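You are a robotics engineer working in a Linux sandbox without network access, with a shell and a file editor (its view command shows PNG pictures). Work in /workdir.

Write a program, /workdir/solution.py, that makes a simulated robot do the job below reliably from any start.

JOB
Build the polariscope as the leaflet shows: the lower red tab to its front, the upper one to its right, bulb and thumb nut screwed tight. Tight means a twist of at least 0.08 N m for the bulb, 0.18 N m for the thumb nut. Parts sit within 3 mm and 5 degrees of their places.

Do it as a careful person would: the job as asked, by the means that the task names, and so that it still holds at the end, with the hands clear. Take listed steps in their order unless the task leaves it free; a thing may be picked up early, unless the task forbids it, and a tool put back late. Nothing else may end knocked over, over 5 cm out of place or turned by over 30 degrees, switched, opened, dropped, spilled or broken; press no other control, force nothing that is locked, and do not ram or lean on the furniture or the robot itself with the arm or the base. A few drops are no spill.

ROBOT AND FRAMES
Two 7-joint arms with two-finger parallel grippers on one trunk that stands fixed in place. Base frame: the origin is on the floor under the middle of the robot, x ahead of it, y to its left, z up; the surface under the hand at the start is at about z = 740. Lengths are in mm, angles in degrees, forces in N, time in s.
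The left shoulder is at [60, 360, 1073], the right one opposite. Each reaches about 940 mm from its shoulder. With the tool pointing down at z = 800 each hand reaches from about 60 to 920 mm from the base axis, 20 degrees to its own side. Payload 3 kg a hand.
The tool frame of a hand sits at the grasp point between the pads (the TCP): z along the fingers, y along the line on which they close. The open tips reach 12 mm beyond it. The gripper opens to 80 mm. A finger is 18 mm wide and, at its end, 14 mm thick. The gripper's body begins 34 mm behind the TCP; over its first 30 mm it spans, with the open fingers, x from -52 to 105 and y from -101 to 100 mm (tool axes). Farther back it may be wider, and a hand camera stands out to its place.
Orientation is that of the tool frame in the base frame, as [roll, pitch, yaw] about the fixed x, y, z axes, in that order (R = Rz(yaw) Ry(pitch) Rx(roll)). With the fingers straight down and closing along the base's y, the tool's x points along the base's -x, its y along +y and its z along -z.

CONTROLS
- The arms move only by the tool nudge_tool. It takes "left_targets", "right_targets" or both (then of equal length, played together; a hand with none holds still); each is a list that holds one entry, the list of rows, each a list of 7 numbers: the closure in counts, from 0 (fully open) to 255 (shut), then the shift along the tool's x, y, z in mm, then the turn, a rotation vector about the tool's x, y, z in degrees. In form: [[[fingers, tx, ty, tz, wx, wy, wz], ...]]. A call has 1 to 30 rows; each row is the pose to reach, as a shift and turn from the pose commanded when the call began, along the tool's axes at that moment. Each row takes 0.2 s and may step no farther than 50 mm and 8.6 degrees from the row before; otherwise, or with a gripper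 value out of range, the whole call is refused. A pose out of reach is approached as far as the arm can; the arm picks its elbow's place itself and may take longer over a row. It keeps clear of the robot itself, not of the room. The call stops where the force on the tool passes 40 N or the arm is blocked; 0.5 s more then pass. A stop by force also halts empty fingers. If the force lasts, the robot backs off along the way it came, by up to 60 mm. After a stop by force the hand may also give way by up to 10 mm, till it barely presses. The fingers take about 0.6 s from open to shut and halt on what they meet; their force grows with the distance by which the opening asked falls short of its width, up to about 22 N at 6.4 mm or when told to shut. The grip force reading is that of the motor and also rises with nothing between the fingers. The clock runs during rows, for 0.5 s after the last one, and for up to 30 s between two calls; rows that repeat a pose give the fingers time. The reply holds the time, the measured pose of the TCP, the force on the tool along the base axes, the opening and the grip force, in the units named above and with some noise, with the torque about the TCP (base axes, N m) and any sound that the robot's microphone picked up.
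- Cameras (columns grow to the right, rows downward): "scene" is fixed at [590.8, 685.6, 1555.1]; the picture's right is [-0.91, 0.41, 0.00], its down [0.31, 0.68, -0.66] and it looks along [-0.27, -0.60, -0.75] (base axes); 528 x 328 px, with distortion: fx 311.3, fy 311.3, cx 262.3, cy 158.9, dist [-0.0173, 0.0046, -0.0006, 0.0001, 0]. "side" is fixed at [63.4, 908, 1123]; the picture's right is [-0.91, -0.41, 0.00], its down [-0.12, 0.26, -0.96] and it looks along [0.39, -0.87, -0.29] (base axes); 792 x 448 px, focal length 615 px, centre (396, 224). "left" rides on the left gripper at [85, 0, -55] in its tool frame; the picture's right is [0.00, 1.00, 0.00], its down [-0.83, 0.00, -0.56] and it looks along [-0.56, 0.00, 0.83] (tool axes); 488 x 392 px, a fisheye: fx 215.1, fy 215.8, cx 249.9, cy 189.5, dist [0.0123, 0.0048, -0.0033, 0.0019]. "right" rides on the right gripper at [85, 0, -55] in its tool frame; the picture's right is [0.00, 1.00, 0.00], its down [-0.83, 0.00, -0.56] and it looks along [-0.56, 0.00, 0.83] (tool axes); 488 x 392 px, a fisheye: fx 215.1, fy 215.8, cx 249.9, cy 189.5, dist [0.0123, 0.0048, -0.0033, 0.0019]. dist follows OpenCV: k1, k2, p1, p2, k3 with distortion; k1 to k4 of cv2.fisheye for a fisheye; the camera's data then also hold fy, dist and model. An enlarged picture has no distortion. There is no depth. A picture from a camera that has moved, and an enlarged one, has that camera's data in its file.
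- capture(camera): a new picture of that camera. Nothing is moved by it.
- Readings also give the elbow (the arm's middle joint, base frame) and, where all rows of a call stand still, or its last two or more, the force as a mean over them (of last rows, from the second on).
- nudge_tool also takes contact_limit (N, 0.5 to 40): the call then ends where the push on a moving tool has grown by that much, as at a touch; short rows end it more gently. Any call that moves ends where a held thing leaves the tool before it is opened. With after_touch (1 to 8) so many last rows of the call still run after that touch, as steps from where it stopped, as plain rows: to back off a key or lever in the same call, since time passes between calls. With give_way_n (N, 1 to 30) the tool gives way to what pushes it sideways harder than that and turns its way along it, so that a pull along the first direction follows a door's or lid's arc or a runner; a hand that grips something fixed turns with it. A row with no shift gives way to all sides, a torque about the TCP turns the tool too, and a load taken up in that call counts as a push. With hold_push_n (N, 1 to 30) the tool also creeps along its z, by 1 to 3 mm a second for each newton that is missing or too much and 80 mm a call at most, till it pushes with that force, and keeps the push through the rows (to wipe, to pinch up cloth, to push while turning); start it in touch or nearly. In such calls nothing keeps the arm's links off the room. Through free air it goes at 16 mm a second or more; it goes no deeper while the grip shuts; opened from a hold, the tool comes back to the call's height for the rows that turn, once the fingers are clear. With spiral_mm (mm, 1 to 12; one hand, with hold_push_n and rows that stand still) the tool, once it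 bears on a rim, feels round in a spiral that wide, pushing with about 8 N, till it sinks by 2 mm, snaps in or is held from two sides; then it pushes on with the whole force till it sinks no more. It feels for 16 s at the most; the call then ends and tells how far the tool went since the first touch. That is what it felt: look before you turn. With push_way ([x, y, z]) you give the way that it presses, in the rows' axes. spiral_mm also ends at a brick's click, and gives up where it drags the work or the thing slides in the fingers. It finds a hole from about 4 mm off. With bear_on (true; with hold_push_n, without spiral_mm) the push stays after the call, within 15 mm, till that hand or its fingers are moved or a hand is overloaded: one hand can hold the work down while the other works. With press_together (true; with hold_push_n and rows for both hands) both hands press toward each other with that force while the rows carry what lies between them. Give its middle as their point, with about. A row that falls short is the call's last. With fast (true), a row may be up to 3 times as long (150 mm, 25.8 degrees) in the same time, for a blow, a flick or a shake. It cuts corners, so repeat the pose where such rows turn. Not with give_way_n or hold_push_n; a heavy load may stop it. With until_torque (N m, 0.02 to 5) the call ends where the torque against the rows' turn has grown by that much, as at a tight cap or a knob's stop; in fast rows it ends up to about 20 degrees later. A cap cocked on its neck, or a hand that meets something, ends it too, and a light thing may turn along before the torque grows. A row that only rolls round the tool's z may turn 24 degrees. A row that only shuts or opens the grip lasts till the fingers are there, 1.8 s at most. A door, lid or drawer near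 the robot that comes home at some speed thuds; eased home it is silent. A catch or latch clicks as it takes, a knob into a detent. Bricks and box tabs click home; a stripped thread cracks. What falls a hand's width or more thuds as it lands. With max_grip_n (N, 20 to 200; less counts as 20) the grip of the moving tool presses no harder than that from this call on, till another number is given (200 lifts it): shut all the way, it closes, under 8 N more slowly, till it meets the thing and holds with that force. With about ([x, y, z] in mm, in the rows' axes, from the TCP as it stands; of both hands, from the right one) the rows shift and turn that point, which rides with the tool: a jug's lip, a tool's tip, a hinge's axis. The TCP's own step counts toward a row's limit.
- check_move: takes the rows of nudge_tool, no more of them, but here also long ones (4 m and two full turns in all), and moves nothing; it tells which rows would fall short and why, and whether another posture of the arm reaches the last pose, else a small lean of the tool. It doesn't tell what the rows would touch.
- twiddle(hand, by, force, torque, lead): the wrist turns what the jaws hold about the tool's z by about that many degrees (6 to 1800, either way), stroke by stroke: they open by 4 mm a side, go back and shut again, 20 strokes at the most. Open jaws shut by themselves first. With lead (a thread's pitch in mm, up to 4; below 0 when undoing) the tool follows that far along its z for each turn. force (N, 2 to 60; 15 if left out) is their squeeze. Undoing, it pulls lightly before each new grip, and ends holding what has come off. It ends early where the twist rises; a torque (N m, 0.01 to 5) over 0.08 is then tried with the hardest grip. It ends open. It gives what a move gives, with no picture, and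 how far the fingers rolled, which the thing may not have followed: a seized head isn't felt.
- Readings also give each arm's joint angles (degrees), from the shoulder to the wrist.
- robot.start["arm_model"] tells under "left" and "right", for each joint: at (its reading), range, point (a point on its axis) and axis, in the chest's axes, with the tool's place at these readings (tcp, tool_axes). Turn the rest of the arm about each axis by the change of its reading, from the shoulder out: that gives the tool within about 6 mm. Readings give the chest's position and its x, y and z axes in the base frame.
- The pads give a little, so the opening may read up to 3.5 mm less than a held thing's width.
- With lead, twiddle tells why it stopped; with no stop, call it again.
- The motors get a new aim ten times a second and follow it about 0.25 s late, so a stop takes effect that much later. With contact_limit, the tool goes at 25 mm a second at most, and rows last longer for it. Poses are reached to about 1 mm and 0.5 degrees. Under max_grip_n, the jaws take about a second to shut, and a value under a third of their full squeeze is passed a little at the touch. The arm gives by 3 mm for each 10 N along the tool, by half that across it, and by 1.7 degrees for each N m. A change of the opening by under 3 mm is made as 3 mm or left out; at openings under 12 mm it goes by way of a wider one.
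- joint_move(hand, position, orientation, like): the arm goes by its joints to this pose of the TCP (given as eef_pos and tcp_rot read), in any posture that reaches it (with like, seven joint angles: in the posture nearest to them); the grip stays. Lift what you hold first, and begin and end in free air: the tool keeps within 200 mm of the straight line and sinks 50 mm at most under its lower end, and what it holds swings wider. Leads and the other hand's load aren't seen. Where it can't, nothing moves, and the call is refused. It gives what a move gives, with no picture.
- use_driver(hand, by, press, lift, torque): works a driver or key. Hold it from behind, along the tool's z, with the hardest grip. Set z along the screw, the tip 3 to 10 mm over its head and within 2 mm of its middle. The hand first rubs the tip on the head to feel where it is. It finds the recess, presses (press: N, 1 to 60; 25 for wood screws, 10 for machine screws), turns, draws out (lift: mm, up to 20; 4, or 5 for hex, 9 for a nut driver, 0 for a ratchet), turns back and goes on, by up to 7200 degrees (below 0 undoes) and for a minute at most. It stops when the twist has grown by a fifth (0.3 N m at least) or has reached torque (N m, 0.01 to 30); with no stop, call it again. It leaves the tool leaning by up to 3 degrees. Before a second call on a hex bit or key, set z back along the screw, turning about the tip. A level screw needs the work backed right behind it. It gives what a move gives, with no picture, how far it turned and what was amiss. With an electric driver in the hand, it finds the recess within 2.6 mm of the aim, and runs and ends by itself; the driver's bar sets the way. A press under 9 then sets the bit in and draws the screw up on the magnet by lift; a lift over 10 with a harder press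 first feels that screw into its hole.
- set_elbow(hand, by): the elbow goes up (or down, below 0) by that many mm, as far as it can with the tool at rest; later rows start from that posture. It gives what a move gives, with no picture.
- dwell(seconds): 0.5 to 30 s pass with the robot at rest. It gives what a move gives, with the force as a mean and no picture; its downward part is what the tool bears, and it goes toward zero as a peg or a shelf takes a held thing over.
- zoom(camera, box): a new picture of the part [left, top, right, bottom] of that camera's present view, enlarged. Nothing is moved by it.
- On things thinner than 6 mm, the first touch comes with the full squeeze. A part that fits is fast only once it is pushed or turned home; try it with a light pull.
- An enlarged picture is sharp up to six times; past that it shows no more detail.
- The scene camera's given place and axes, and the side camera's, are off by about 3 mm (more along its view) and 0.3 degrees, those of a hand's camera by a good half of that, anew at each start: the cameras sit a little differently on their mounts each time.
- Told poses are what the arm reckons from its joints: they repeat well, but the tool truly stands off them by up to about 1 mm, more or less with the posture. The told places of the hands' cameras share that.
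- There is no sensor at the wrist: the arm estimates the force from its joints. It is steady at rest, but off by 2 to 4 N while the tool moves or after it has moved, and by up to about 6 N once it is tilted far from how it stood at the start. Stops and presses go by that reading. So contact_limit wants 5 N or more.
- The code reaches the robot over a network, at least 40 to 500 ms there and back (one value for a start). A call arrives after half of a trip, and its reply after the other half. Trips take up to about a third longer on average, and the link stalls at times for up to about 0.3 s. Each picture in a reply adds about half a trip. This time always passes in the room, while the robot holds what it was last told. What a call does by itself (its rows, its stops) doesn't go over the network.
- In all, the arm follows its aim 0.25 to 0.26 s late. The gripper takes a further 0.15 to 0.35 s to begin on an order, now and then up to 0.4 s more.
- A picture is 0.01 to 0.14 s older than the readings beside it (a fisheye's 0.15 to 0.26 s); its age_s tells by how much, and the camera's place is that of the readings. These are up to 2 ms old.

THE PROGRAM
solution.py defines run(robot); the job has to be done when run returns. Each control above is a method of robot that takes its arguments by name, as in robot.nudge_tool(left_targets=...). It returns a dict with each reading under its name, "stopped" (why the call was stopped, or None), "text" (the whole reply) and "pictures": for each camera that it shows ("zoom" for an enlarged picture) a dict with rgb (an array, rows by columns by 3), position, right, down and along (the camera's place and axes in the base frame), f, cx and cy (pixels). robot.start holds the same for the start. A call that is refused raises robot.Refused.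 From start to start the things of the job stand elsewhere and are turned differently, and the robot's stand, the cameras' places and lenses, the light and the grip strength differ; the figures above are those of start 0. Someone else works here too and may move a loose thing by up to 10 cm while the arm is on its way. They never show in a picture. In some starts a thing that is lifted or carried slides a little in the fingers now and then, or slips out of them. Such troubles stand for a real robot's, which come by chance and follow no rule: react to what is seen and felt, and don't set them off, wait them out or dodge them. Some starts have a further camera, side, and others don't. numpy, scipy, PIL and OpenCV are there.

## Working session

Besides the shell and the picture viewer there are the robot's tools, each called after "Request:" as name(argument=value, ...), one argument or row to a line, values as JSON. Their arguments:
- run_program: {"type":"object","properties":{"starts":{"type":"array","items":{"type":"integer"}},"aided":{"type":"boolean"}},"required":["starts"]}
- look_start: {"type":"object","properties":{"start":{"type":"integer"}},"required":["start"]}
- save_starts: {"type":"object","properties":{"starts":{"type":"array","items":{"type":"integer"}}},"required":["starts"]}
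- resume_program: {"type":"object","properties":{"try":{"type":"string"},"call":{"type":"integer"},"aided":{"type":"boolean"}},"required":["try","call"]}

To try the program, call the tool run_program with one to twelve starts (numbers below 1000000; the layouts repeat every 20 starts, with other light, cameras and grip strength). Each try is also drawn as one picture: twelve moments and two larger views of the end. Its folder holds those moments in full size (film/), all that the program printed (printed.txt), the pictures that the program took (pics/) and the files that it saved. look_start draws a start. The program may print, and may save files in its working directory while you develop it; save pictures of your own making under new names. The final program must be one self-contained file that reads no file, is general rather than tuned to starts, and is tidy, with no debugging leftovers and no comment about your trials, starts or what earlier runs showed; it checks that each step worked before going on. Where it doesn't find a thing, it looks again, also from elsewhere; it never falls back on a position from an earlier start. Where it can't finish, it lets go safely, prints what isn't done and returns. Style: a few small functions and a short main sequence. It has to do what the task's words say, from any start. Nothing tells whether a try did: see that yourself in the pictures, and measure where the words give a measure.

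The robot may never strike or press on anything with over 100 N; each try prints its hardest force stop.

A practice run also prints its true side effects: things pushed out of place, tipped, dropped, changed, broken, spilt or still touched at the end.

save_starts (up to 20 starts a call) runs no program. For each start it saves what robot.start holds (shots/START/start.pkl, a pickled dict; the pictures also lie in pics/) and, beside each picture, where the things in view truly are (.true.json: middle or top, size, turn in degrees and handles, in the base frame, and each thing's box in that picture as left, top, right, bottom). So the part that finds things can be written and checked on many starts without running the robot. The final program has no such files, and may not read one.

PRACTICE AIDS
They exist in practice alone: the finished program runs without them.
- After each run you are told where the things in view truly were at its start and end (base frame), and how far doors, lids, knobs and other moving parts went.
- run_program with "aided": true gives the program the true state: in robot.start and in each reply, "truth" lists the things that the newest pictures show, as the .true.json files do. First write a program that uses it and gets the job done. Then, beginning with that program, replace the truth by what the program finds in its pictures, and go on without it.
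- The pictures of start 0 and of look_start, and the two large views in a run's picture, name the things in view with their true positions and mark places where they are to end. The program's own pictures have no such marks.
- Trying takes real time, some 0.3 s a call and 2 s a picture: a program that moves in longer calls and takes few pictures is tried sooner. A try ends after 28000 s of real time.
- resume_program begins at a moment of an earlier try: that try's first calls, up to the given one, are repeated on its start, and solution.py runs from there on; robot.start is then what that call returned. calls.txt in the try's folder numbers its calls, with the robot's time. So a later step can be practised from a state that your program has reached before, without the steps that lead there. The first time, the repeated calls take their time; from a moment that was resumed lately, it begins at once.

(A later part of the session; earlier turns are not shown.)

```bash
cd /workdir; cat src/f_job.py
```

```text
# ---------------------------------------------------------------- the parts

class Grip:
    """A tool pose in a thing's own frame, the thing's width there and the opening to come with."""

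    def __init__(self, shape, pose):
        x, y, z = apply(np.linalg.inv(pose), shape.skin).T
        self.pose, self.width = pose, 2 * np.abs(y[(np.abs(x) < 9) & (np.abs(z - 2.5) < 7.5)]).max()
        self.gap = min(round(self.width) + 15, 80)


def grips(shape, height, tilts=(0, -15, 15), headings=range(0, 360, 15), at=(0, 0), lie=np.eye(4)):
    """Grips on a shape that lies as `lie` says, with the finger tips clear of what it rests on."""
    lowest = {tilt: 1.5 + 12 * np.cos(np.radians(tilt)) + 9 * np.sin(np.radians(abs(tilt))) for tilt in tilts}
    return [Grip(shape, between(lie, tool((*at, max(height, lowest[tilt])), heading, tilt)))
            for tilt in tilts for heading in headings]


class Part(Thing):
    """`seat` is its place in the frame of `parent` and `yaw` its turn against the base. It dips into that
    place by `entry`. A threaded part then goes on by `thread` = (depth, lead, torque to tighten it with)."""

    def __init__(self, name, shape, holds, parent, seat, entry=5.5, yaw=0, thread=None):
        super().__init__(name, shape)
        self.grips, self.parent, self.seat, self.entry, self.yaw, self.thread = holds, parent, seat, entry, yaw, thread
        self.height, self.seated = parent.height + seat[2], False

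    def place(self, base, turn=0):
        """Where it comes to rest when put in, turned about its axis by `turn`."""
        foot = apply(self.parent.pose, self.seat) + UP * (self.thread[0] if self.thread else 0)
        return upright(foot, bearing(base.pose[:3, 0]) + self.yaw + turn)


def leaflet_steps(base):
    """The parts in the order in which the leaflet adds them."""
    by_wall = grips(STAGE, 13.5)
    beside_tab = [grip for grip in by_wall if abs(grip.pose[0, 1]) < 0.72]
    bulb = Part('bulb', BULB, grips(BULB, 40, (0, -10, 10, -20, 20)), base, (*LAMP_AXIS, 35), 4.6, thread=(8.4, 2.82, 0.17))
    housing = Part('lamp housing', HOUSING, grips(HOUSING, 44), base, (*LAMP_AXIS, 34))
    diffuser = Part('diffuser', DIFFUSER, by_wall, housing, (0, 0, 56))
    lower = Part('lower filter', FILTER, beside_tab, diffuser, (0, 0, 12), yaw=180)
    stage = Part('stage', STAGE, by_wall, lower, (0, 0, 12))
    rod = Part('rod', ROD, grips(ROD, 44, (-20, 20, -30, 30)) + grips(ROD, 62), base, (*ROD_HOLDER, 34), 16)
    column = Part('column', COLUMN, grips(COLUMN, 157, headings=range(0, 360, 90)), base, (*COLUMN_SOCKET, 34), 36)
    arm = Part('filter arm', ARM, grips(ARM, 16, headings=(0, 180)) + grips(ARM, 25.5, [0], (90, 270)),
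               column, (0, 0, 142), 32)
    nut = Part('thumb nut', NUT, grips(NUT, 15, [0]), arm, (0, 0, 26), 1.0, thread=(5.0, 1.0, 0.21))
    upper = Part('upper filter', FILTER, beside_tab, arm, (-70, 0, 12), yaw=-90)
    magnifier = Part('magnifier', MAGNIFIER, by_wall, upper, (0, 0, 12))
    return [bulb, housing, diffuser, lower, stage, rod, column, arm, nut, upper, magnifier]


TILTS = (0, -15, 15, 30)
BY_CAP = grips(BULB, 17, (0, -15), [0], (-29, 0), LYING)
ANYHOW = (grips(BULB, 17, TILTS, (0, 180), (-29, 0), LYING) + grips(BULB, 17, TILTS, (90, 270), (-11, 0), LYING)
          + grips(BULB, 17, TILTS, (0, 30, 150, 180, 210, 330), (-2, 0), LYING))
ACROSS_RACK = [grip for y in (-85, -30, -15, 0, 15, 30, 85) for grip in grips(RACK, 17, TILTS, (90, 270), (0, y))]


# ---------------------------------------------------------------- taking and putting

def choose(room, hands, holds, start, ends=()):
    """The best hand and grip to take a thing from `start` and to bring it to one of `ends`:
    the cost, the hand, the grip and the index of the end."""
    options = []
    for hand in hands:
        for grip in holds:
            taking = room.cost(hand.side, start @ grip.pose, grip.gap)
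            if taking < np.inf:
                costs = [room.cost(hand.side, end @ grip.pose, grip.gap) for end in ends] or [0]
                options.append((taking + min(costs), hand, grip, int(np.argmin(costs))))
    return min(options, key=lambda option: option[0], default=(np.inf, None, None, None))


def sight(bench, hand, thing, pose, spread, gap=None):
    """Looks at a thing from over a tool pose, and notes where it is."""
    points = apply(thing.pose, thing.shape.skin[::20])
    bench.travel(hand, bench.vantage(hand, thing, points, pose), gap)
    found, support = fit([bench.view(hand, thing, points, 10)], thing.shape, thing.pose, spread)
    if support < 0.5:
        thing.misses.append(thing.pose[:3, 3])
        raise Lost(f'the {thing.name} is not where it was')
    thing.pose = found


def reach(hand, goal):
    """Goes the last way to a grip, ready to stop at a touch."""
    if hand.feel(goal) and np.linalg.norm(hand.pose[:3, 3] - goal[:3, 3]) > 1.5:
        raise Lost('the fingers met something on their way')


def close_on(hand, thing, grip):
    opening = hand.set_gap(0)
    if not grip.width - 9 < opening < grip.width + 2:
        hand.set_gap(grip.gap)
        raise Lost(f'the fingers shut to {opening} mm on the {thing.name}')
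    hand.part, hand.hold = thing, np.linalg.inv(grip.pose)


def take(bench, thing, holds, ends=()):
    """Looks at a thing and grips it. Gives the hand, and which of the poses `ends` suits that grip."""
    room = Room(bench.others(thing))
    cost, hand, grip, _ = choose(room, bench.hands, holds, thing.pose, ends)
    if cost < np.inf:
        yaw = 8 if thing.shape.period or thing.pose[2, 2] < 0.7 else 0
        sight(bench, bench.use(hand), thing, thing.pose @ grip.pose, (3, 3, 0.7, 0.2, 0.2, yaw), grip.gap)
        cost, hand, grip, end = choose(room, [hand], holds, thing.pose, ends)
    if cost == np.inf:
        raise Trouble(f'no hand has room to take the {thing.name}')
    bench.travel(hand, raised(thing.pose @ grip.pose, 25), grip.gap)
    reach(hand, thing.pose @ grip.pose)
    close_on(hand, thing, grip)
    return hand, end


def lift(hand):
    hand.move(raised(hand.pose, 25), 6, settle=0)


def let_go(hand):
    hand.part.pose, hand.part = hand.pose @ hand.hold, None
    hand.set_gap(hand.reading('opening') + 15)


def lower(bench, hand, place, entry):
    """Puts the held thing down at a place, feeling for its way in. Tells whether it got there."""
    goal = place @ np.linalg.inv(hand.hold)
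    bench.travel(hand, raised(goal, entry + 18))
    if not hand.feel(raised(goal, entry + 3), step=4):
        hand.feel(raised(goal, -3), step=2)
    if entry and 1.5 < hand.pose[2, 3] - goal[2, 3] < entry + 3:
        hand.rest(3, hold_push_n=12, spiral_mm=3, push_way=[float(x) for x in -UP @ hand.pose[:3, :3]])
        if 1.5 < hand.pose[2, 3] - goal[2, 3] < entry - 1.5:
            hand.feel(raised(hand.pose, goal[2, 3] - 3 - hand.pose[2, 3]), 12, 2)
    return hand.pose[2, 3] < goal[2, 3] + 1.5


def easiest(room, hand, places, extra=lambda place: 0):
    """The one of these places at which the hand can best put down what it holds."""
    gap = min(round(hand.reading('opening')) + 15, 80)
    return min(places, key=lambda place: room.cost(hand.side, place @ np.linalg.inv(hand.hold), gap) + extra(place))


def put_back(bench, hand):
    """Returns the held thing to the rack if it can stand there, else to where it was taken from."""
    thing, rack = hand.part, bench.rack
    place, entry = thing.pose, 0
    if thing.shape in RACK_HOLES and (hand.pose @ hand.hold)[2, 2] > 0.9:
        holes = [rack.pose @ upright((0, y, 6), turn) for y in RACK_HOLES[thing.shape] for turn in range(0, 360, 30)]
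        place = easiest(Room(bench.others()), hand, holes, lambda hole: np.linalg.norm((hole - thing.pose)[:2, 3]))
        entry = 15
    lower(bench, hand, place, entry)
    let_go(hand)


# ---------------------------------------------------------------- the lying bulb

def slide_rack(bench, shift):
    """Draws the rack over the table with what stands in it."""
    load = bench.in_rack()
    hand, _ = take(bench, bench.rack, ACROSS_RACK)
    hand.move(frame(shift) @ hand.pose, 6)
    let_go(hand)
    for thing in load:
        thing.pose = frame(shift) @ thing.pose


def rack_shift(bench, bulb):
    """The shift of the rack, if any is needed, that leaves room to take the bulb."""
    def cost(shift):
        moved = [Thing(thing.name, thing.shape, frame(shift) @ thing.pose) for thing in load]
        return choose(Room(bench.others(bulb, *load) + moved), bench.hands, ANYHOW, bulb.pose)[0]

    load, shifts = [bench.rack] + bench.in_rack(), [np.zeros(3)]
    rest, body = Room(bench.others(*load)), apply(raised(bench.rack.pose, 1), RACK.skin[::3])
    for way in circle(1, 0, count=24) if cost(shifts[0]) > 5 else ():
        free = list(takewhile(lambda shift: rest.clearance(body + shift) >= 4, np.outer(range(20, 141, 10), way)))
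        shifts += free[::-6]
    return min(shifts, key=lambda shift: cost(shift) + 2 * shift.any() + np.linalg.norm(shift) / 100)


def lay_out(bench, bulb):
    """Lays the bulb down anew where there is room to take it by its cap."""
    room, shift = Room(bench.others(bulb)), rack_shift(bench, bulb)
    if shift.any():
        slide_rack(bench, shift)
        room = Room(bench.others(bulb) + [Thing('rack', RACK, frame(-shift) @ bench.rack.pose)])
    hand, _ = take(bench, bulb, ANYHOW)
    places = stances(lattice(range(330, 541, 70), range(-400, 401, 80), [TABLE], range(0, 360, 45))) @ LYING
    place = easiest(room, hand, [place for place in places if room.clearance(apply(raised(place, 1), BULB.skin[::9])) > 14],
                    lambda place: choose(room, bench.hands, BY_CAP, place)[0] + np.linalg.norm((place - bulb.pose)[:2, 3]) / 400)
    lift(hand)
    lower(bench, hand, place, 0)
    let_go(hand)
    if shift.any():
        slide_rack(bench, -shift)


def pass_over(bench, giver, grip):
    """Passes the held thing to the other hand, in the air over the bench. Gives that hand."""
    taker, thing = next(hand for hand in bench.hands if hand is not giver), giver.part
    meeting = frame((500, 0, 1020), (0, 30, 0)) @ tool((0, 0, 0), -90 * SIGN[taker.side], -45)
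    bench.travel(giver, meeting @ np.linalg.inv(giver.hold @ grip.pose))
    bench.travel(taker, meeting @ frame((0, 0, -110)), grip.gap)
    taker.move(meeting @ frame((15, 0, -45)))
    held = giver.pose @ giver.hold
    view = taker.look(apply(held, thing.shape.skin[::20]), 10, giver.bodies(giver.pose)[:1] + taker.bodies(taker.pose))
    found, support = fit([view], thing.shape, held, (1.5, 1, 1.5, 1, 3, 1), giver.pose)
    thing.pose = found if support > 0.5 else held
    taker.move(thing.pose @ grip.pose @ frame((0, 0, -28)))
    reach(taker, thing.pose @ grip.pose)
    close_on(taker, thing, grip)
    giver.part = None
    giver.set_gap(giver.reading('opening') + 15)
    giver.move(giver.pose @ frame((30, 0, -90)), 15)
    return bench.use(taker)


def raise_bulb(bench, bulb):
    """Takes the lying bulb by its cap and passes it to the other hand, which holds it from above."""
    if choose(Room(bench.others(bulb)), bench.hands, BY_CAP, bulb.pose)[0] > 4:
        lay_out(bench, bulb)
    hand, _ = take(bench, bulb, BY_CAP)
    lift(hand)
    return pass_over(bench, hand, Grip(BULB, tool((0, 0, 40), 180)))


# ---------------------------------------------------------------- the leaflet's steps

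def sight_seat(bench, hand, part, turn):
    """Takes the held part to where the camera sees its seat, and notes where that is."""
    parent = part.parent
    parent.level()
    mouth = apply(raised(part.place(bench.base), part.entry), circle(max(hand.reading('opening') / 2, 16), 0))
    bench.travel(hand, bench.vantage(hand, parent, mouth, part.place(bench.base, turn) @ np.linalg.inv(hand.hold)))
    spread = (1.5, 1.5, 0.4, 0.2, 0.2, 0 if not parent.shape.period else 0.3 if parent is bench.base else 1.5)
    found, support = fit([bench.view(hand, parent, mouth, 14)], parent.shape, parent.pose, spread, frame(mouth.mean(0)))
    if support < 0.45:
        raise Trouble(f'the {parent.name} does not show')
    parent.pose = found


def sight_held(bench, hand):
    """Notes how the held part sits in the fingers: as it was gripped, slid down or turned."""
    shape, held = hand.part.shape, hand.pose @ hand.hold
    view = bench.view(hand, hand.part, apply(held, shape.skin[::20]) - 5 * UP, 12)
    snug = (1, 0.3, 1, 0.3, 1, 2 if shape is FILTER else 0.3)
    guesses = [(0, snug, 0), (0, (3, 0.5, 4, 1, 6, 3), 0.05)]
    guesses += [(slid, np.add(snug, (0, 0, 2, 0, 0, 0)), 0.03) for slid in (-6, 6, 12, 18)]
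    fits = [(*fit([view], shape, raised(held, -slid), spread, hand.pose), doubt) for slid, spread, doubt in guesses]
    found, support, _ = max(fits, key=lambda option: option[1] - option[2])
    if support < 0.45:
        raise Trouble('it does not show in the fingers')
    hand.hold = between(hand.pose, found)


def put_in(bench, hand, part, turn):
    for _ in range(4):
        sight_seat(bench, hand, part, turn)
        sight_held(bench, hand)
        if lower(bench, hand, part.place(bench.base, turn), part.entry):
            part.seated = True
            return let_go(hand)
        hand.move(raised(hand.pose, part.entry + 10), 5)
    raise Trouble('it does not go in')


def free_roll(room, hand, pose, gap):
    """How far the tool can roll clockwise from a pose, well clear of everything."""
    blocked = (roll for roll in range(0, 166, 15) if room.cost(hand.side, pose @ upright(yaw=roll), gap) > 4)
    return next(blocked, 180) - 15


def screw(bench, part):
    """Runs a part down its thread and tightens it, stroke by stroke within the room that the hand has.
    The torque reading wanders, so it counts as tight only when two fresh strokes in a row stop early."""
    depth, lead, torque = part.thread
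    room, start = Room(bench.others(part)), part.place(bench.base)
    sweep, hand, grip = max([(free_roll(room, hand, start @ grip.pose, grip.gap), hand, grip)
                             for hand in bench.hands for grip in part.grips if tilt_of(grip.pose) < 1],
                            key=lambda option: option[0] + 70 * (option[1] is bench.working))
    bench.travel(bench.use(hand), raised(start @ grip.pose, 25), grip.gap)
    reach(hand, start @ grip.pose)
    strokes = [sweep] * int((depth / lead * 360 - 60) / sweep)
    if any(hand.spin(stroke, lead) for stroke in strokes):
        raise Trouble('it does not turn')
    while sum(strokes) < (depth / lead + 3) * 360:
        part.pose = raised(start, -min(lead * sum(strokes) / 360, depth))
        hand.move(part.pose @ grip.pose, settle=0)
        close_on(hand, part, grip)
        strokes.append(hand.tighten(sweep, lead, torque))
        let_go(hand)
        if max(strokes[-2:]) < 30:
            return hand
    raise Trouble('it does not get tight')


def check(bench, hand, part):
    """Looks whether the part sits in its place."""
    place = raised(part.place(bench.base), -part.thread[0] if part.thread else 0)
    period, radius = part.shape.period, part.shape.solids[0].half[0]
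    sight(bench, hand, part, tool(hand.pose[:3, 3], heading_of(hand.pose)), (1.5, 1.5, 1.5, 2, 2, 3 * bool(period)))
    error = between(place, part.pose)
    yaw = abs((bearing(error[:3, 0]) + period / 2) % period - period / 2) if period else 0
    off, lean = np.linalg.norm(error[:2, 3]), angle(error[:3, 2], UP)
    high = error[2, 3] + radius * np.radians(lean)
    if off > 2.8 or high > 2.4 or lean > 4.5 or yaw > 4:
        raise Trouble(f'it sits {off:.1f} mm off and {high:.1f} mm high, leaning by {lean:.1f} and turned by {yaw:.1f} degrees')
    part.fixed = True
    part.level()


def fetch(bench, part):
    """Picks a part up. Gives the hand that holds it and the turn about its axis with which to put it in."""
    if part.pose is None:
        raise Lost('it is not in sight')
    places = [part.place(bench.base, turn) for turn in range(0, 360, part.shape.period or 15)]
    if part.shape is BULB and part.pose[2, 2] < 0.7:
        hand = raise_bulb(bench, part)
        place = easiest(Room(bench.others()), hand, places)
    else:
        hand, best = take(bench, part, part.grips, places)
        place = places[best]
        lift(hand)
    return hand, turn_of(between(places[0], place))[2]


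def install(bench, part):
    if not (part.thread and part.seated):
        hand, turn = fetch(bench, part)
        put_in(bench, hand, part, turn)
    if part.thread:
        hand = screw(bench, part)
    check(bench, hand, part)


def free_hands(bench):
    for hand in bench.hands:
        if hand.part:
            put_back(bench, hand)


def persist(bench, part):
    """Tries a step several times, looking anew for what is lost. Tells whether it is done."""
    lost = False
    for _ in range(6):
        try:
            free_hands(bench)
            if lost:
                bench.survey()
            install(bench, part)
            return True
        except Trouble as trouble:
            print(f'{part.name}: {trouble}')
            lost = isinstance(trouble, Lost)
    return False


def prepare(bench):
    for hand in bench.hands:
        bench.park(hand)
        hand.calibrate()
    for _ in range(3):
        if any(thing.pose is None for thing in bench.things):
            bench.survey()
    bench.base.fixed = bench.leaflet.fixed = True
    hand = bench.use(bench.hands[int(bench.base.pose[1, 3] < 0)])
    sight(bench, hand, bench.base, tool(apply(bench.base.pose, (20, 0, 60)), 0), (2, 2, 1, 0.1, 0.1, 2))


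def run(robot):
    bench = Bench(robot)
    parts = leaflet_steps(bench.base)
    bench.things += parts
    prepare(bench)
    if not all(persist(bench, part) for part in parts):
        print('Not done:', ', '.join(part.name for part in parts if not part.fixed))
    free_hands(bench)
    for hand in bench.hands:
        bench.park(hand)
```

```bash
cd /workdir; cat src/c_vision.py src/d_hand.py
```

```text
# ---------------------------------------------------------------- seeing

def unblocked(eye, points, blockers):
    """Which of the points show from `eye` past these shapes, each given with its pose."""
    rays = points[:, None] + unit(eye - points)[:, None] * np.geomspace(0.6, 140, 56)[:, None]
    seen = np.ones(len(points), bool)
    for shape, pose in blockers:
        seen[seen] = ~shape.contains(apply(np.linalg.inv(pose), rays[seen])).any(1)
    return seen


class View:
    """A picture without distortion, the pose of its camera and what may block the sight."""

    def __init__(self, picture, camera, blockers=()):
        self.rgb, self.camera, self.blockers = picture['rgb'], camera, list(blockers)
        self.focal, self.centre = picture['f'], np.array([picture['cx'], picture['cy']])
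        self.size = np.array(self.rgb.shape[1::-1])
        self.tones = cv2.GaussianBlur(16 * np.sqrt(self.rgb.astype(np.float32) + 8), (0, 0), 0.8)
        dx, dy = (cv2.Sobel(self.tones, -1, *order) / 8 for order in ((1, 0), (0, 1)))
        xx, xy, yy = (dx * dx).sum(-1), (dx * dy).sum(-1), (dy * dy).sum(-1)
        self.grain = cv2.GaussianBlur(np.dstack([xx - yy, 2 * xy]) / (xx + yy + 16)[..., None], (0, 0), 1.2)

    def project(self, points):
        local = (points - self.camera[:3, 3]) @ self.camera[:3, :3]
        return self.centre + self.focal * local[..., :2] / np.maximum(local[..., 2:], 1)

    def shows(self, pixels, border=4):
        return ((pixels > border) & (pixels < self.size - 1 - border)).all(-1)

    def pick(self, image, points):
        """The values of an image of this view at these points; 0 outside the picture."""
        pixels = self.project(points)
        cells = np.clip(np.rint(pixels), 0, self.size - 1).astype(np.int32)
        values = image[cells[..., 1], cells[..., 0]]
        values[~self.shows(pixels, 0)] = 0
        return values

    def visible_edges(self, shape, pose):
        """Those edge points of the shape that show, and their normals in the picture."""
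        edges = shape.edges(between(pose, self.camera)[:3, 3])
        points = apply(pose, edges[:, :3])
        pixels = self.project(points)
        normals = unit(self.project(apply(pose, edges[:, :3] + 0.1 * edges[:, 3:])) - pixels)[:, ::-1] * (1, -1)
        seen = self.shows(pixels) & unblocked(self.camera[:3, 3], points, [(shape, pose)] + self.blockers)
        return edges[seen, :3], normals[seen]

    def nearest_edges(self, pixels, normals, reach):
        """How far along each normal the picture has an edge, and how strong that is."""
        steps = np.arange(-reach - 1, reach + 1.01, 0.5)
        across = pixels[:, None] + steps[:, None] * normals[:, None]
        sideways = (normals[:, ::-1] * (1, -1))[:, None]
        profile = np.mean([cv2.remap(self.tones, (across + k * sideways).astype(np.float32), None, cv2.INTER_LINEAR,
                                     borderMode=cv2.BORDER_REPLICATE) for k in (-2, -1, 0, 1, 2)], 0)
        slope = np.linalg.norm(profile[:, 2:] - profile[:, :-2], axis=-1)
        before, here, after = slope[:, :-2], slope[:, 1:-1], slope[:, 2:]
        merit = np.minimum(here, 20) * np.exp(-1.4 * (steps[2:-2] / reach) ** 2) * (here >= np.maximum(before, after))
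        best = np.arange(len(pixels)), merit.argmax(1)
        shift = 0.25 * (before - after)[best] / np.minimum((before - 2 * here + after)[best], -1e-6)
        return steps[2:-2][best[1]] + np.clip(shift, -0.25, 0.25), here[best] * (merit[best] > 0)


def displaced(pivot, changes):
    """Motions by each change (a shift and a turn) in the frame of `pivot`."""
    motions = np.tile(np.eye(4), (len(changes), 1, 1))
    motions[:, :3, :3] = Rotation.from_rotvec(np.radians(changes[:, 3:])).as_matrix()
    motions[:, :3, 3] = changes[:, :3]
    return pivot @ motions @ np.linalg.inv(pivot)


def placed(poses, points):
    return points @ poses[:, :3, :3].transpose(0, 2, 1) + poses[:, None, :3, 3]


def likely_changes(views, shape, pose, pivot, spread, count=3):
    """Of many random changes to the pose, a few distinct ones that lay its edges along the pictures'."""
    edges = [view.visible_edges(shape, pose) for view in views]
    draws = np.random.default_rng(0).normal(size=(2500, 6)) * np.linspace(0, 1.5, 2500)[:, None] ** 0.5
    poses = displaced(pivot, draws * spread) @ pose
    merit = np.zeros(len(draws))
    for view, (points, normals) in zip(views, edges):
        points, normals = points[::2], normals[::2]
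        doubled = np.c_[normals[:, 0] ** 2 - normals[:, 1] ** 2, 2 * normals[:, 0] * normals[:, 1]]
        merit += (view.pick(view.grain, placed(poses, points)) * doubled).sum((1, 2))
    probes = views[0].project(placed(poses, shape.skin[::len(shape.skin) // 12 + 1]))
    chosen = []
    for _ in range(count):
        best = merit.argmax()
        chosen.append(draws[best] * spread)
        merit[np.linalg.norm(probes - probes[best], axis=-1).mean(1) < 3] = -np.inf
    return chosen


def refine(views, shape, pose, pivot, spread, change):
    """Least squares on the edges. Gives the change to the pose and the share of edges found."""
    support = 0.0
    for reach in (5, 4, 3, 2, 2):
        poses = displaced(pivot, change + np.vstack([np.zeros(6), 0.01 * np.eye(6)])) @ pose
        if reach in (5, 3):
            edges = [view.visible_edges(shape, poses[0]) for view in views]
        rows = []
        for view, (points, normals) in zip(views, edges):
            if len(points):
                pixels = view.project(placed(poses, points))
                slopes = 100 * ((pixels[1:] - pixels[0]) * normals).sum(-1).T
                rows.append(np.c_[slopes, np.transpose(view.nearest_edges(pixels[0], normals, reach))])
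        if sum(map(len, rows)) < 20:
            return change, 0.0
        rows = np.vstack(rows)
        slopes, gaps, strength = rows[:, :6], rows[:, 6], rows[:, 7]
        step = np.zeros(6)
        for _ in range(4):
            miss = gaps - slopes @ step
            weight = (strength > 2.5) * np.minimum(strength, 15) / 15 / (1 + (miss / (0.25 * reach)) ** 2)
            step = np.linalg.solve(slopes.T @ (slopes * weight[:, None]) + np.diag(PRIOR / spread ** 2),
                                   slopes.T @ (weight * gaps) - PRIOR * change / spread ** 2)
        change = change + step
        support = np.mean(np.clip((strength - 1.5) / 3, 0, 1) * np.exp(-0.5 * ((gaps - slopes @ step) / 0.8) ** 2))
    return change, support


PRIOR = 2.0


def fit(views, shape, pose, spread, pivot=None):
    """The pose near `pose` at which the shape's edges match the pictures, and how well they do.
    `spread` is the doubt in shift and turn along the axes of `pivot`."""
    pivot = frame(pose[:3, 3]) if pivot is None else pivot
    spread = np.maximum(spread, 0.01)
    tries = [refine(views, shape, pose, pivot, spread, change)
             for change in likely_changes(views, shape, pose, pivot, spread)]
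    change, support = max(tries, key=lambda t: t[1] - 0.002 * np.sum((t[0] / spread) ** 2))
    return displaced(pivot, change[None])[0] @ pose, support


COLOURS = {  # least and most brightness, redness and blueness, as log ratios to the table's
    'table': ((-0.8, -0.08, -0.06), (0.35, 0.10, 0.07)), 'dark': ((-3.0, 0.05, 0.05), (-0.05, 0.26, 0.25)),
    'pale': ((-0.2, 0.10, 0.02), (1.0, 0.27, 0.22)), 'glass': ((-0.6, -0.02, 0.045), (0.3, 0.13, 0.20)),
    'red': ((-2.0, 0.45, -0.15), (0.5, 3.0, 0.25)), 'teal': ((-1.5, -2.0, 0.03), (0.4, -0.08, 0.30)),
    'wood': ((-0.9, 0.24, -0.30), (0.3, 0.60, 0.0)), 'yellow': ((-1.0, 0.12, -3.0), (1.0, 0.55, -0.2)),
    'grey': ((-3.0, 0.07, 0.03), (1.0, 0.27, 0.25)), 'white': ((-0.15, 0.13, 0.02), (1.0, 0.27, 0.16))}


def colour_maps(rgb):
    """For each colour, where the picture has it. The green table serves as the white card."""
    image = cv2.GaussianBlur(rgb.astype(np.float32), (0, 0), 0.7) + 10
    red, green, blue = image.transpose(2, 0, 1)
    table = (green > 1.08 * red) & (green > 1.04 * blue) & (red > 0.65 * green)
    red, green, blue = np.log(image / np.median(image[table], 0)).transpose(2, 0, 1)
    tint = np.dstack([green, red - green, blue - green])
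    return {name: cv2.GaussianBlur(cv2.inRange(tint, *limits).astype(np.float32) / 255, (0, 0), 1.0)
            for name, limits in COLOURS.items()}


def likeness(view, shape, poses):
    """For each pose, how well the shape's marks show their colours."""
    rating = view.shows(view.project(poses[:, :3, 3])).astype(float)
    for colour, points in shape.marks.items():
        live = rating > 0.15
        rating[live] *= view.pick(view.colours[colour], placed(poses[live], points)).mean(1)
        rating[~live] = 0
    return rating ** (1 / len(shape.marks))


def stances(spots):
    """Upright poses from rows of x, y, z and yaw."""
    return displaced(np.eye(4), np.c_[spots[:, :3], np.zeros((len(spots), 2)), spots[:, 3]])


def covered_spots(views):
    """The points of the table top that something hides from one of the views, or rings round."""
    xs, ys = np.arange(180, 1000, 6.0), np.arange(-750, 750, 6.0)
    spots = lattice(xs, ys, [TABLE])
    bare = np.array([view.pick(view.colours['table'], spots + 5 * UP) > 0.6 for view in views])
    shown = np.array([view.shows(view.project(spots)) for view in views])
    covered = binary_closing((shown & ~bare).any(0).reshape(len(xs), len(ys)), iterations=4).ravel()
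    return spots[covered & (Delaunay(spots[bare.any(0), :2][::7]).find_simplex(spots[:, :2]) >= 0)]


def sightings(views, shape, spots, lie, count=5):
    """Where on these spots the shape may be, lying as `lie` says: a few poses, each with a rating up to 2."""
    def rate(rows):
        poses = stances(rows) @ lie
        return np.array([likeness(view, shape, poses) for view in views])

    period = shape.period if lie[2, 2] > 0.9 else 360
    yaws = np.arange(0, period or 1, 20.0)
    rows = np.c_[np.repeat(spots, len(yaws), 0), np.tile(yaws, len(spots))]
    merit = rate(rows).max(0)
    around = lattice([-4, -2, 0, 2, 4], [-4, -2, 0, 2, 4], [0], np.arange(-12, 13, 3) if period else [0])
    found = []
    for _ in range(count):
        best = rows[merit.argmax()]
        merit[np.linalg.norm(rows[:, :2] - best[:2], axis=1) < 15] = -1
        for _ in range(3):
            rating = rate(best + around)
            best = best + around[(rating.max(0) + 0.2 * rating.mean(0)).argmax()]
        rating = rate(best[None])[:, 0]
        pose, support = stances(best[None])[0] @ lie, 0.6
        if shape is not LEAFLET:
            pose, support = fit([views[rating.argmax()]], shape, pose, (2, 2, 0, 0, 0, 4 * bool(period)), frame(best[:3]))
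        found.append((pose, rating.max() + support))
    return found


# ---------------------------------------------------------------- one arm

SHOULDER = {'left': np.array([60.0, 360.0, 1073.0]), 'right': np.array([60.0, -360.0, 1073.0])}
SIGN = {'left': 1, 'right': -1}
UPPER_ARM, FOREARM, FOREARM_KINK, WRIST_HEIGHT, WRIST_OFFSET = 326.6, 392.8, 12.1, 207.0, 88.0


class Posture:
    """How an arm stands, elbow up, with its tool at a pose."""

    def __init__(self, side, pose):
        axis = pose[:3, 2]
        flange = pose[:3, 3] - WRIST_HEIGHT * axis - SHOULDER[side]
        outward = unit(flange * (1, 1, 0))
        for _ in range(5):
            wrist = flange - WRIST_OFFSET * outward
            self.stretch, level = np.linalg.norm(wrist), unit(wrist * (1, 1, 0))
            inner = (self.stretch ** 2 + FOREARM ** 2 - UPPER_ARM ** 2) / (2 * self.stretch * FOREARM)
            pitch = np.arcsin(wrist[2] / self.stretch) - np.arccos(np.clip(inner, -1, 1)) - np.radians(FOREARM_KINK)
            forearm, across = np.cos(pitch) * level + np.sin(pitch) * UP, np.cross(UP, level)
            hinge = unit(np.cross(forearm, axis))
            hinge *= np.sign(hinge @ across)
            outward = np.cross(axis, hinge)
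        self.twist = angle(hinge, across)
        self.bend = np.degrees(np.arctan2(forearm @ outward, forearm @ axis))
        roll = SIGN[side] * bearing([-pose[:3, 0] @ outward, -pose[:3, 0] @ hinge])
        self.roll = wrap(roll + 45) - 45
        self.heading = bearing(level) + SIGN[side] * self.roll
        self.links = SHOULDER[side] + np.array([flange, wrist] + [wrist - k * forearm for k in (60, 120, 180)])

    def slack(self):
        """How far the posture is from the arm's limits; below 0 it is out of reach."""
        return min((708 - self.stretch) / 50, (self.stretch - 225) / 100, (self.bend + 22) / 40,
                   (65 - self.twist) / 50, (153 - abs(self.roll + 45)) / 25, 1)


def swing(side, start, end):
    """Poses from one to the other, turning the way round that the wrist allows."""
    about_up = Posture(side, end).heading - Posture(side, start).heading
    rest = turn_of(between(upright(yaw=about_up) @ start, end))
    count = int(max(np.linalg.norm(end[:3, 3] - start[:3, 3]) / 35, (abs(about_up) + np.linalg.norm(rest)) / 7.5)) + 1
    poses = [upright(yaw=t * about_up) @ start @ frame(turn=t * rest) for t in np.linspace(0, 1, count + 1)]
    for pose, position in zip(poses, np.linspace(start[:3, 3], end[:3, 3], count + 1)):
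        pose[:3, 3] = position
    return poses


def straight(start, end, step):
    change = between(start, end)
    shift, turn = change[:3, 3], turn_of(change)
    count = int(max(np.linalg.norm(shift) / step, np.linalg.norm(turn) / 7.5)) + 1
    return [start @ frame(t * shift, t * turn) for t in np.linspace(0, 1, count + 1)[1:]]


class Hand:
    def __init__(self, robot, side):
        self.robot, self.side, self.reply = robot, side, robot.start
        self.lens = robot.start['pictures'][side]
        axes = np.transpose([self.lens[key] for key in ('right', 'down', 'along')])
        self.mount = between(self.pose, frame(self.lens['position'], np.degrees(Rotation.from_matrix(axes).as_rotvec())))
        self.gap = 80.0       # the opening asked for
        self.part = None      # what the fingers hold
        self.hold = None      # that part's pose in the tool frame

    def reading(self, name):
        return self.reply[f'{self.side}_{name}']

    @property
    def pose(self):
        turn = Rotation.from_euler('xyz', self.reading('tcp_rot'), degrees=True).as_rotvec()
        return frame(self.reading('eef_pos'), np.degrees(turn))

    def bodies(self, pose):
        """The fingers and what they hold, each a shape with its pose, for a tool at `pose`."""
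        return [(fingers(self.reading('opening')), pose)] + ([(self.part.shape, pose @ self.hold)] if self.part else [])

    def cloud(self):
        """Points that cover the hand and its load, in the tool frame."""
        return np.vstack([PALM.skin] + [apply(pose, shape.skin) for shape, pose in self.bodies(np.eye(4))])

    def send(self, shifts, gaps=None, **options):
        """One call, each row a pose relative to the present one. Gives why it stopped, if it did."""
        rows = [[float(x) for x in (255 * (1 - gap / 80), *shift[:3, 3], *turn_of(shift))]
                for shift, gap in zip(shifts, gaps or [self.gap] * len(shifts))]
        self.reply = self.robot.nudge_tool(**{self.side + '_targets': [rows]}, **options)
        if self.part and ('left the tool' in str(self.reply['stopped']) or self.reading('opening') < 3):
            self.part.pose, self.part = None, None
            raise Lost('it slipped out of the fingers')
        return self.reply['stopped']

    def follow(self, poses, settle=2):
        for first in range(0, len(poses), 21):
            batch = straight(self.pose, poses[first], 45) + poses[first + 1:first + 21]
            stopped = self.send([between(self.pose, pose) for pose in batch + batch[-1:] * settle])
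            if stopped or np.linalg.norm(self.pose[:3, 3] - batch[-1][:3, 3]) > 8:
                raise Trouble(f'the {self.side} arm did not get there ({stopped or "out of reach"})')

    def move(self, pose, step=20.0, settle=2):
        self.follow(straight(self.pose, pose, step), settle)

    def feel(self, pose, limit=8.0, step=3.0):
        """Moves till the pose or a touch; tells whether it touched."""
        start = self.pose
        step = max(step, np.linalg.norm(pose[:3, 3] - start[:3, 3]) / 25)
        return bool(self.send([between(start, p) for p in straight(start, pose, step) + [pose]], contact_limit=limit))

    def rest(self, rows=2, **options):
        return self.send([np.eye(4)] * rows, **options)

    def set_gap(self, gap):
        self.gap = min(gap, 80.0)
        self.rest()
        return self.reading('opening')

    def spin(self, by, lead):
        """One quick stroke along a thread: shuts, turns, opens and turns back."""
        turns = np.linspace(0, by, int(by / 22) + 2)
        forth = [frame((0, 0, lead * turn / 360), (0, 0, turn)) for turn in turns]
        back = [frame(forth[-1][:3, 3], (0, 0, turn)) for turn in turns[::-1]]
        return self.send(forth + back, [0] * len(forth) + [self.gap] * len(back))

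    def tighten(self, by, lead, torque):
        """Turns slowly along a thread till the twist has grown by `torque`. Gives how far it turned."""
        start, turns = self.pose, np.linspace(0, by, int(by / 7) + 2)[1:]
        self.send([frame((0, 0, lead * turn / 360), (0, 0, turn)) for turn in turns], until_torque=torque)
        return turn_of(between(start, self.pose))[2]

    def straighten_elbow(self):
        """Brings the elbow back over the line from shoulder to wrist when it has swung aside."""
        posture = Posture(self.side, self.pose)
        level = unit((posture.links[1] - SHOULDER[self.side]) * (1, 1, 0))
        if abs(np.cross(UP, level) @ (self.reading('elbow') - SHOULDER[self.side])) > 90:
            like = list(self.reading('joint angles'))
            like[0], like[2], like[4], like[6] = -SIGN[self.side] * bearing(level), 0, 0, posture.roll
            try:
                self.reply = self.robot.joint_move(hand=self.side, position=list(self.reading('eef_pos')),
                                                   orientation=list(self.reading('tcp_rot')), like=[float(q) for q in like])
            except self.robot.Refused:
                pass

    def zoom(self, box, blockers=()):
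        picture = self.robot.zoom(camera=self.side, box=[float(x) for x in box])['pictures']['zoom']
        return View(picture, self.pose @ self.mount, blockers)

    def look(self, points, margin=6.0, blockers=()):
        """An enlarged picture that holds these points."""
        local = apply(np.linalg.inv(self.pose @ self.mount), points)
        off_axis = np.arctan2(np.linalg.norm(local[:, :2], axis=1), local[:, 2])
        pixels = unit(local[:, :2]) * (self.lens['f'] * off_axis)[:, None] + (self.lens['cx'], self.lens['cy'])
        size = np.array(self.lens['rgb'].shape[1::-1])
        scale = self.lens['f'] / np.linalg.norm(local.mean(0))
        half = np.clip(max(np.ptp(pixels, axis=0).max() / 2 + margin * scale, 45 * scale), 40, 160)
        middle = np.clip((pixels.min(0) + pixels.max(0)) / 2, half, size - half)
        return self.zoom([*(middle - half), *(middle + half)], blockers)

    def calibrate(self):
        """Finds where the camera truly sits, from where it sees the finger pads."""
        pads = Pads(self.set_gap(40))
        view = self.look(apply(self.pose, pads.skin), margin=7)
        seen, support = fit([view], pads, self.pose, (2, 2, 2.5, 0, 0, 0.15), self.pose)
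        if support > 0.6:
            self.mount = between(seen, view.camera)
        return support > 0.6
```

```bash
cd /workdir; cat src/e_bench.py dev/tail.py dev/build.sh; cat dev/show.py
```

```text
# ---------------------------------------------------------------- the bench

class Room:
    """The heights of things over the bench, widened by several margins."""
    CELL, CORNER, CELLS = 2.0, np.array([0.0, -900.0]), (600, 900)
    MARGINS, LINK = (2, 4, 8, 14, 22), 60

    def __init__(self, things):
        heights = np.full(self.CELLS, TABLE + 0.5, np.float32)
        for thing in things:
            points = apply(thing.pose, thing.shape.skin)
            np.maximum.at(heights, self.cells(points), points[:, 2])
        self.heights = {margin: cv2.dilate(heights, cv2.getStructuringElement(cv2.MORPH_ELLIPSE, (margin + 1,) * 2))
                        for margin in (*self.MARGINS, self.LINK)}
        self.costs = {}

    def cells(self, points):
        return tuple(np.clip(np.rint((points[:, :2] - self.CORNER) / self.CELL), 0, np.array(self.CELLS) - 1).astype(int).T)

    def headroom(self, points, margin):
        return (points[:, 2] - self.heights[margin][self.cells(points)]).min()

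    def clearance(self, points):
        """The widest margin that these points keep to their sides; 0 where they would touch."""
        cells = self.cells(points)
        return max([0] + [m for m in self.MARGINS if (points[:, 2] >= self.heights[m][cells]).all()])

    def link_room(self, posture):
        return self.headroom(posture.links - 55 * UP, self.LINK)

    def cost(self, side, pose, gap):
        """How awkward it is to bring the open hand straight down to a pose; infinite where it can't be done."""
        key = (side, gap, *np.rint(pose[:3] * (20, 20, 20, 1) + 0.2).flat)
        if key not in self.costs:
            self.costs[key] = np.inf
            clearance = self.clearance(apply(pose, hand_cloud(gap)))
            if clearance:
                postures = [Posture(side, raised(pose, by)) for by in (0, 70, max(960 - pose[2, 3], 90))]
                slack = min(posture.slack() for posture in postures)
                if slack > 0 and self.link_room(postures[0]) > 0:
                    self.costs[key] = (16 / clearance + 3 * (1 - slack) ** 2 + tilt_of(pose) / 25
                                       + abs(postures[0].roll) / 300 + min(SIGN[side] * pose[1, 3], 0) ** 2 / 20000)
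        return self.costs[key]


@lru_cache
def hand_cloud(gap):
    return np.vstack([fingers(gap).skin, PALM.skin])


class Thing:
    def __init__(self, name, shape, pose=None):
        self.name, self.shape, self.pose = name, shape, pose
        self.height = TABLE   # of its foot, when it is in its place
        self.fixed = False    # True once its place is certain not to change
        self.misses = []      # places where a close look did not find it

    def level(self):
        self.pose = upright((*self.pose[:2, 3], self.height), bearing(self.pose[:3, 0]))


class Bench:
    """The two hands, and all that is known of the things on the bench."""

    def __init__(self, robot):
        self.hands = [Hand(robot, side) for side in ('left', 'right')]
        self.base, self.leaflet, self.rack = Thing('base', BASE), Thing('leaflet', LEAFLET), Thing('rack', RACK)
        self.things = [self.base, self.leaflet, self.rack]
        self.surveys, self.working = 0, None

    def others(self, *things):
        held = [hand.part for hand in self.hands]
        return [t for t in self.things if t.pose is not None and t not in things and t not in held]

    def in_rack(self):
        return [t for t in self.others(self.rack) if t.pose[2, 2] > 0.9 and t.shape in RACK_HOLES
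                and RACK.contains(between(self.rack.pose, t.pose)[None, :3, 3])[0]]

    def neighbours(self, thing, point):
        """The shapes and poses of what may stand between a camera and a point of a thing."""
        return [(t.shape, t.pose) for t in self.others(thing, self.leaflet)
                if np.linalg.norm(t.pose[:2, 3] - point[:2]) < 150]

    def travel(self, hand, goal, gap=None, least=0.0):
        """Up, across and down to a pose, high enough for the hand and its load to clear everything."""
        room = Room(self.others())
        cloud = np.vstack([hand.cloud(), fingers(gap or hand.reading('opening')).skin])[::3]
        across = swing(hand.side, hand.pose, goal)
        needed = [pose[2, 3] + (25 if hand.part else 15) - min(room.headroom(apply(pose, cloud), 14), room.link_room(Posture(hand.side, pose)))
                  for pose in across]
        height = max(*needed, least, min(hand.pose[2, 3], goal[2, 3]))
        across = [raised(pose, max(height - pose[2, 3], 0)) for pose in across]
        if gap and across[0][2, 3] > hand.pose[2, 3] + 1:
            hand.move(across[0], 35, settle=0)
        hand.gap = gap or hand.gap
        hand.follow(straight(hand.pose, across[0], 35) + across[1:] + straight(across[-1], goal, 35), settle=3)

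    def vantage(self, hand, thing, points, pose):
        """A clear place over a tool pose from which the camera sees most of these points of a thing."""
        room, cloud, near = Room(self.others()), hand.cloud()[::3], self.neighbours(thing, points[0])
        ahead = unit(np.cross(pose[:3, 1], UP))
        options = []
        for forward, sideways in lattice([30, 0, 60], [0, -45, 45]):
            option = frame(forward * ahead + sideways * pose[:3, 1]) @ pose
            option = raised(option, max(25 if hand.part else 55, 26 - room.headroom(apply(option, cloud), 14)))
            seen = unblocked((option @ hand.mount)[:3, 3], points, near + hand.bodies(option)).mean()
            detour = option[2, 3] - pose[2, 3] + abs(sideways) + abs(forward - 30)
            options.append((seen - detour / 400 - 2 * (Posture(hand.side, option).slack() < 0), option))
        return max(options, key=lambda option: option[0])[1]

    def view(self, hand, thing, points, margin=8.0):
        """An enlarged picture of these points of a thing, from where the hand is."""
        own = hand.bodies(hand.pose)[:1 if thing is hand.part else 2]
        return hand.look(points, margin, own + self.neighbours(thing, points[0]))

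    def park(self, hand, gap=None):
        goal = tool((400, SIGN[hand.side] * 450, 1040), 0, 20)
        if np.linalg.norm(hand.pose[:3, 3] - goal[:3, 3]) > 20:
            self.travel(hand, goal, gap)
        hand.straighten_elbow()

    def use(self, hand):
        """Takes the other hand out of this one's way."""
        self.working = hand
        for other in self.hands:
            if other is not hand:
                self.park(other)
        return hand

    def overview(self):
        """Pictures of the whole bench from above, each time from other places."""
        x, ys = [(580, (130, 380)), (540, (40, 280)), (600, (200, 440))][self.surveys % 3]
        self.surveys += 1
        views = []
        for hand in self.hands:
            self.use(hand)
            cx, cy = hand.lens['cx'], hand.lens['cy']
            for y in ys:
                self.travel(hand, tool((x, SIGN[hand.side] * y, 1060), 0, 20), 80, least=1040)
                views.append(hand.zoom([cx - 150, max(cy - 172, 0), cx + 150, max(cy - 172, 0) + 300]))
                views[-1].colours = colour_maps(views[-1].rgb)
        return views

    def survey(self):
        """Finds anew all things that are not fixed. One that does not show keeps its last known place."""
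        views = self.overview()
        spots = covered_spots(views)
        found = [thing for thing in self.things if thing.fixed]
        for thing in sorted(self.things, key=lambda t: t.shape in (BULB, ROD, COLUMN)):
            if not thing.fixed:
                options = [(pose, rating - 0.3 * sum(np.linalg.norm(pose[:3, 3] - miss) < 25 for miss in thing.misses))
                           for pose, rating in self.guesses(views, thing.shape, spots, found)]
                pose, rating = max(options, key=lambda option: option[1], default=(None, 0))
                if rating > 1.15:
                    thing.pose = pose
                    found.append(thing)
        return found

    def guesses(self, views, shape, spots, found):
        """Poses that a shape may have, on the table top away from what is found or in the rack's holes."""
        options = []
        if shape.marks.get('table') is not None:
            room = Room(found)
            free = spots[room.heights[2][room.cells(spots)] < TABLE + 5]
            options += sightings(views, shape, free, LYING if shape is BULB else np.eye(4))
        if self.rack in found:
            near = sorted(views, key=lambda view: abs(view.camera[1, 3] - self.rack.pose[1, 3]))[:3]
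            for y in RACK_HOLES.get(shape, ()):
                pose, support = fit(near, shape, self.rack.pose @ frame((0, y, 6)), (1.5, 1.5, 0, 0, 0, bool(shape.period)))
                options.append((pose, support + colour_share(near, shape, pose)))
        return options


RACK_HOLES = {BULB: [0], ROD: [-60, 60], COLUMN: [65, -65]}


def colour_share(views, shape, pose):
    """How well the first of a shape's colours shows in the best of the views."""
    colour, points = next(iter(shape.marks.items()))
    return max(view.pick(view.colours[colour], apply(pose, points)).mean() for view in views)


import pickle, time, traceback
_LOG, _R = [], {}
_NAMES = {id(v): k for k, v in list(globals().items()) if isinstance(v, Shape)}
def _note(kind, **kw):
    _LOG.append(dict(kind=kind, t=_R.get('t'), n=_R.get('n'), **kw))
class _Robot:
    def __init__(self, robot):
        self._r, self.start, self.Refused = robot, robot.start, robot.Refused
        _R.update(n=0, t=0)
    def __getattr__(self, name):
        f = getattr(self._r, name)
        def call(**kw):
            r = f(**kw); _R['n'] += 1; _R['t'] = r.get('time', _R['t'])
            if r.get('truth'): _R['truth'] = r['truth']
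            _note('call', name=name, args={k: v for k, v in kw.items()}, reply={k: v for k, v in r.items() if k not in ('pictures', 'truth')})
            return r
        return call
_fit = fit
def fit(views, shape, pose, spread, pivot=None):
    out = _fit(views, shape, pose, spread, pivot)
    if not _R.get('survey'):
        v = views[0]
        _note('fit', shape=_NAMES.get(id(shape), 'pads'), before=pose, after=out[0], support=out[1], spread=spread, pivot=pivot,
              jpg=cv2.imencode('.png', v.rgb)[1], camera=v.camera, f=v.focal, c=v.centre, truth=_R.get('truth'),
              blockers=[(_NAMES.get(id(s), None) or 2 * (s.solids[0].at[1] - 7), p) for s, p in v.blockers])
    return out
_survey = Bench.survey
def _sv(self, *a, **k):
    _R['survey'] = True
    try: return _survey(self, *a, **k)
    finally:
        _R['survey'] = False; _note('survey', poses={t.name: t.pose for t in self.things})
Bench.survey = _sv
def _trace(name):
    f = globals()[name]
    def g(*a, **k):
        _note('enter', name=name, what=[x.name if isinstance(x, Thing) else x.side for x in a if isinstance(x, (Thing, Hand))])
        try: return f(*a, **k)
        except Trouble as e:
            _note('trouble', name=name, text=str(e)); raise
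    globals()[name] = g
for _n in 'install take close_on let_go lower slide_rack lay_out pass_over sight_seat screw check'.split():
    if _n in globals(): _trace(_n)
_run = run
def run(robot):
    try: _run(_Robot(robot))
    except Exception: print(traceback.format_exc()[-900:])
    finally: pickle.dump(_LOG, open('log.pkl', 'wb'))
cd /workdir; cat src/[a-h]_*.py > solution.py; [ "$1" = final ] || cat dev/tail.py >> solution.py; python3 -c "import ast;ast.parse(open('solution.py').read())"
from plan import *
FLAT_RING_SHAPE=STAGE
def last(k=None):
    ds=sorted(glob.glob('runs/*'),key=lambda d:(int(d[5:8]),int(d.split('start')[1])))
    return ds[-1] if k is None else [d for d in ds if d.endswith('_start'+k) or d[5:]==k][-1]
def mkview(e):
    bl=[(globals()[s] if isinstance(s,str) else fingers(s),p) for s,p in e['blockers']]
    return View(dict(rgb=cv2.imdecode(e['jpg'],1),f=e['f'],cx=e['c'][0],cy=e['c'][1]),e['camera'],bl)
def terr(e):
    best=None
    for t in e['truth'] or []:
        k,p=true_pose(t)
        if k and SH.get(k) is globals().get(e['shape']):
            d=e['after'][:3,3]-p[:3,3]
            if best is None or np.linalg.norm(d)<np.linalg.norm(best): best=d
    return best
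def trace(d,lo=0,hi=1e9,calls=False):
    L=log(d); k=-1
    for e in L:
        k+=e['kind']=='fit'
        if not lo<=e['n']<=hi: continue
        if e['kind']=='enter' and e['name'] in('install','slide_rack','lay_out','pass_over','screw'): print('#%d t%.0f'%(e['n'],e['t']),e['name'],*e['what'])
        if e['kind']=='trouble' and e['name']=='install': print('  TROUBLE',e['text'])
        if e['kind']=='fit':
            ch=between(e['before'],e['after']); te=terr(e)
            print('  f%d #%d %s s%.2f d%s r%s'%(k,e['n'],e['shape'],e['support'],(e['after']-e['before'])[:3,3].round(1),turn_of(ch).round(1)),'' if te is None else 'err%s'%te.round(1))
        if e['kind']=='call':
            r=e['reply']; a=e['args']; side='left' if 'left_targets' in a else 'right'
            opts={x:v for x,v in a.items() if 'targets' not in x and x!='push_way'}
            if e['name']=='nudge_tool' and (calls or r['stopped'] and 'contact_limit' not in a or 'spiral_mm' in a):
                print('   #%d'%e['n'],side[0],len(a[side+'_targets'][0]),opts or '',r[side+'_eef_pos'],'F',r[side+'_wrist_force'],'Tz',r[side+'_ft_torque'][2],'o',r[side+'_opening'],(r['stopped'] or '')[:70])
def sheet(d,idx,cols=5,size=330):
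    F=[e for e in log(d) if e['kind']=='fit']; ims=[]
    for k in idx:
        if k>=len(F): break
        e=F[k]; v=mkview(e); sh=globals().get(e['shape']) or Pads(40)
        im=cv2.resize(overlay(v,[(sh,e['after'])],1.0),(size,size),interpolation=cv2.INTER_AREA); cv2.putText(im,'%d %s %.2f'%(k,e['shape'],e['support']),(3,16),0,.5,(255,255,0),1); ims.append(im)
    grid(ims,min(cols,len(ims)),'pics/sheet.png')
if __name__=='__main__':
    a=sys.argv[1:]; d=last(a[1] if len(a)>1 and a[1]!='-' else None); n=[int(x) for x in a[2:]]
    if a[0] in 'tc': print(d); trace(d,*n[:2],**({'calls':True} if a[0]=='c' else {}))
    if a[0]=='s': sheet(d,n,size=330 if len(n)>6 else 520,cols=5 if len(n)>6 else 3)
    if a[0]=='r': sheet(d,range(*n))
```

```bash
cd /workdir; sh dev/build.sh
```

```text
(no output)
```

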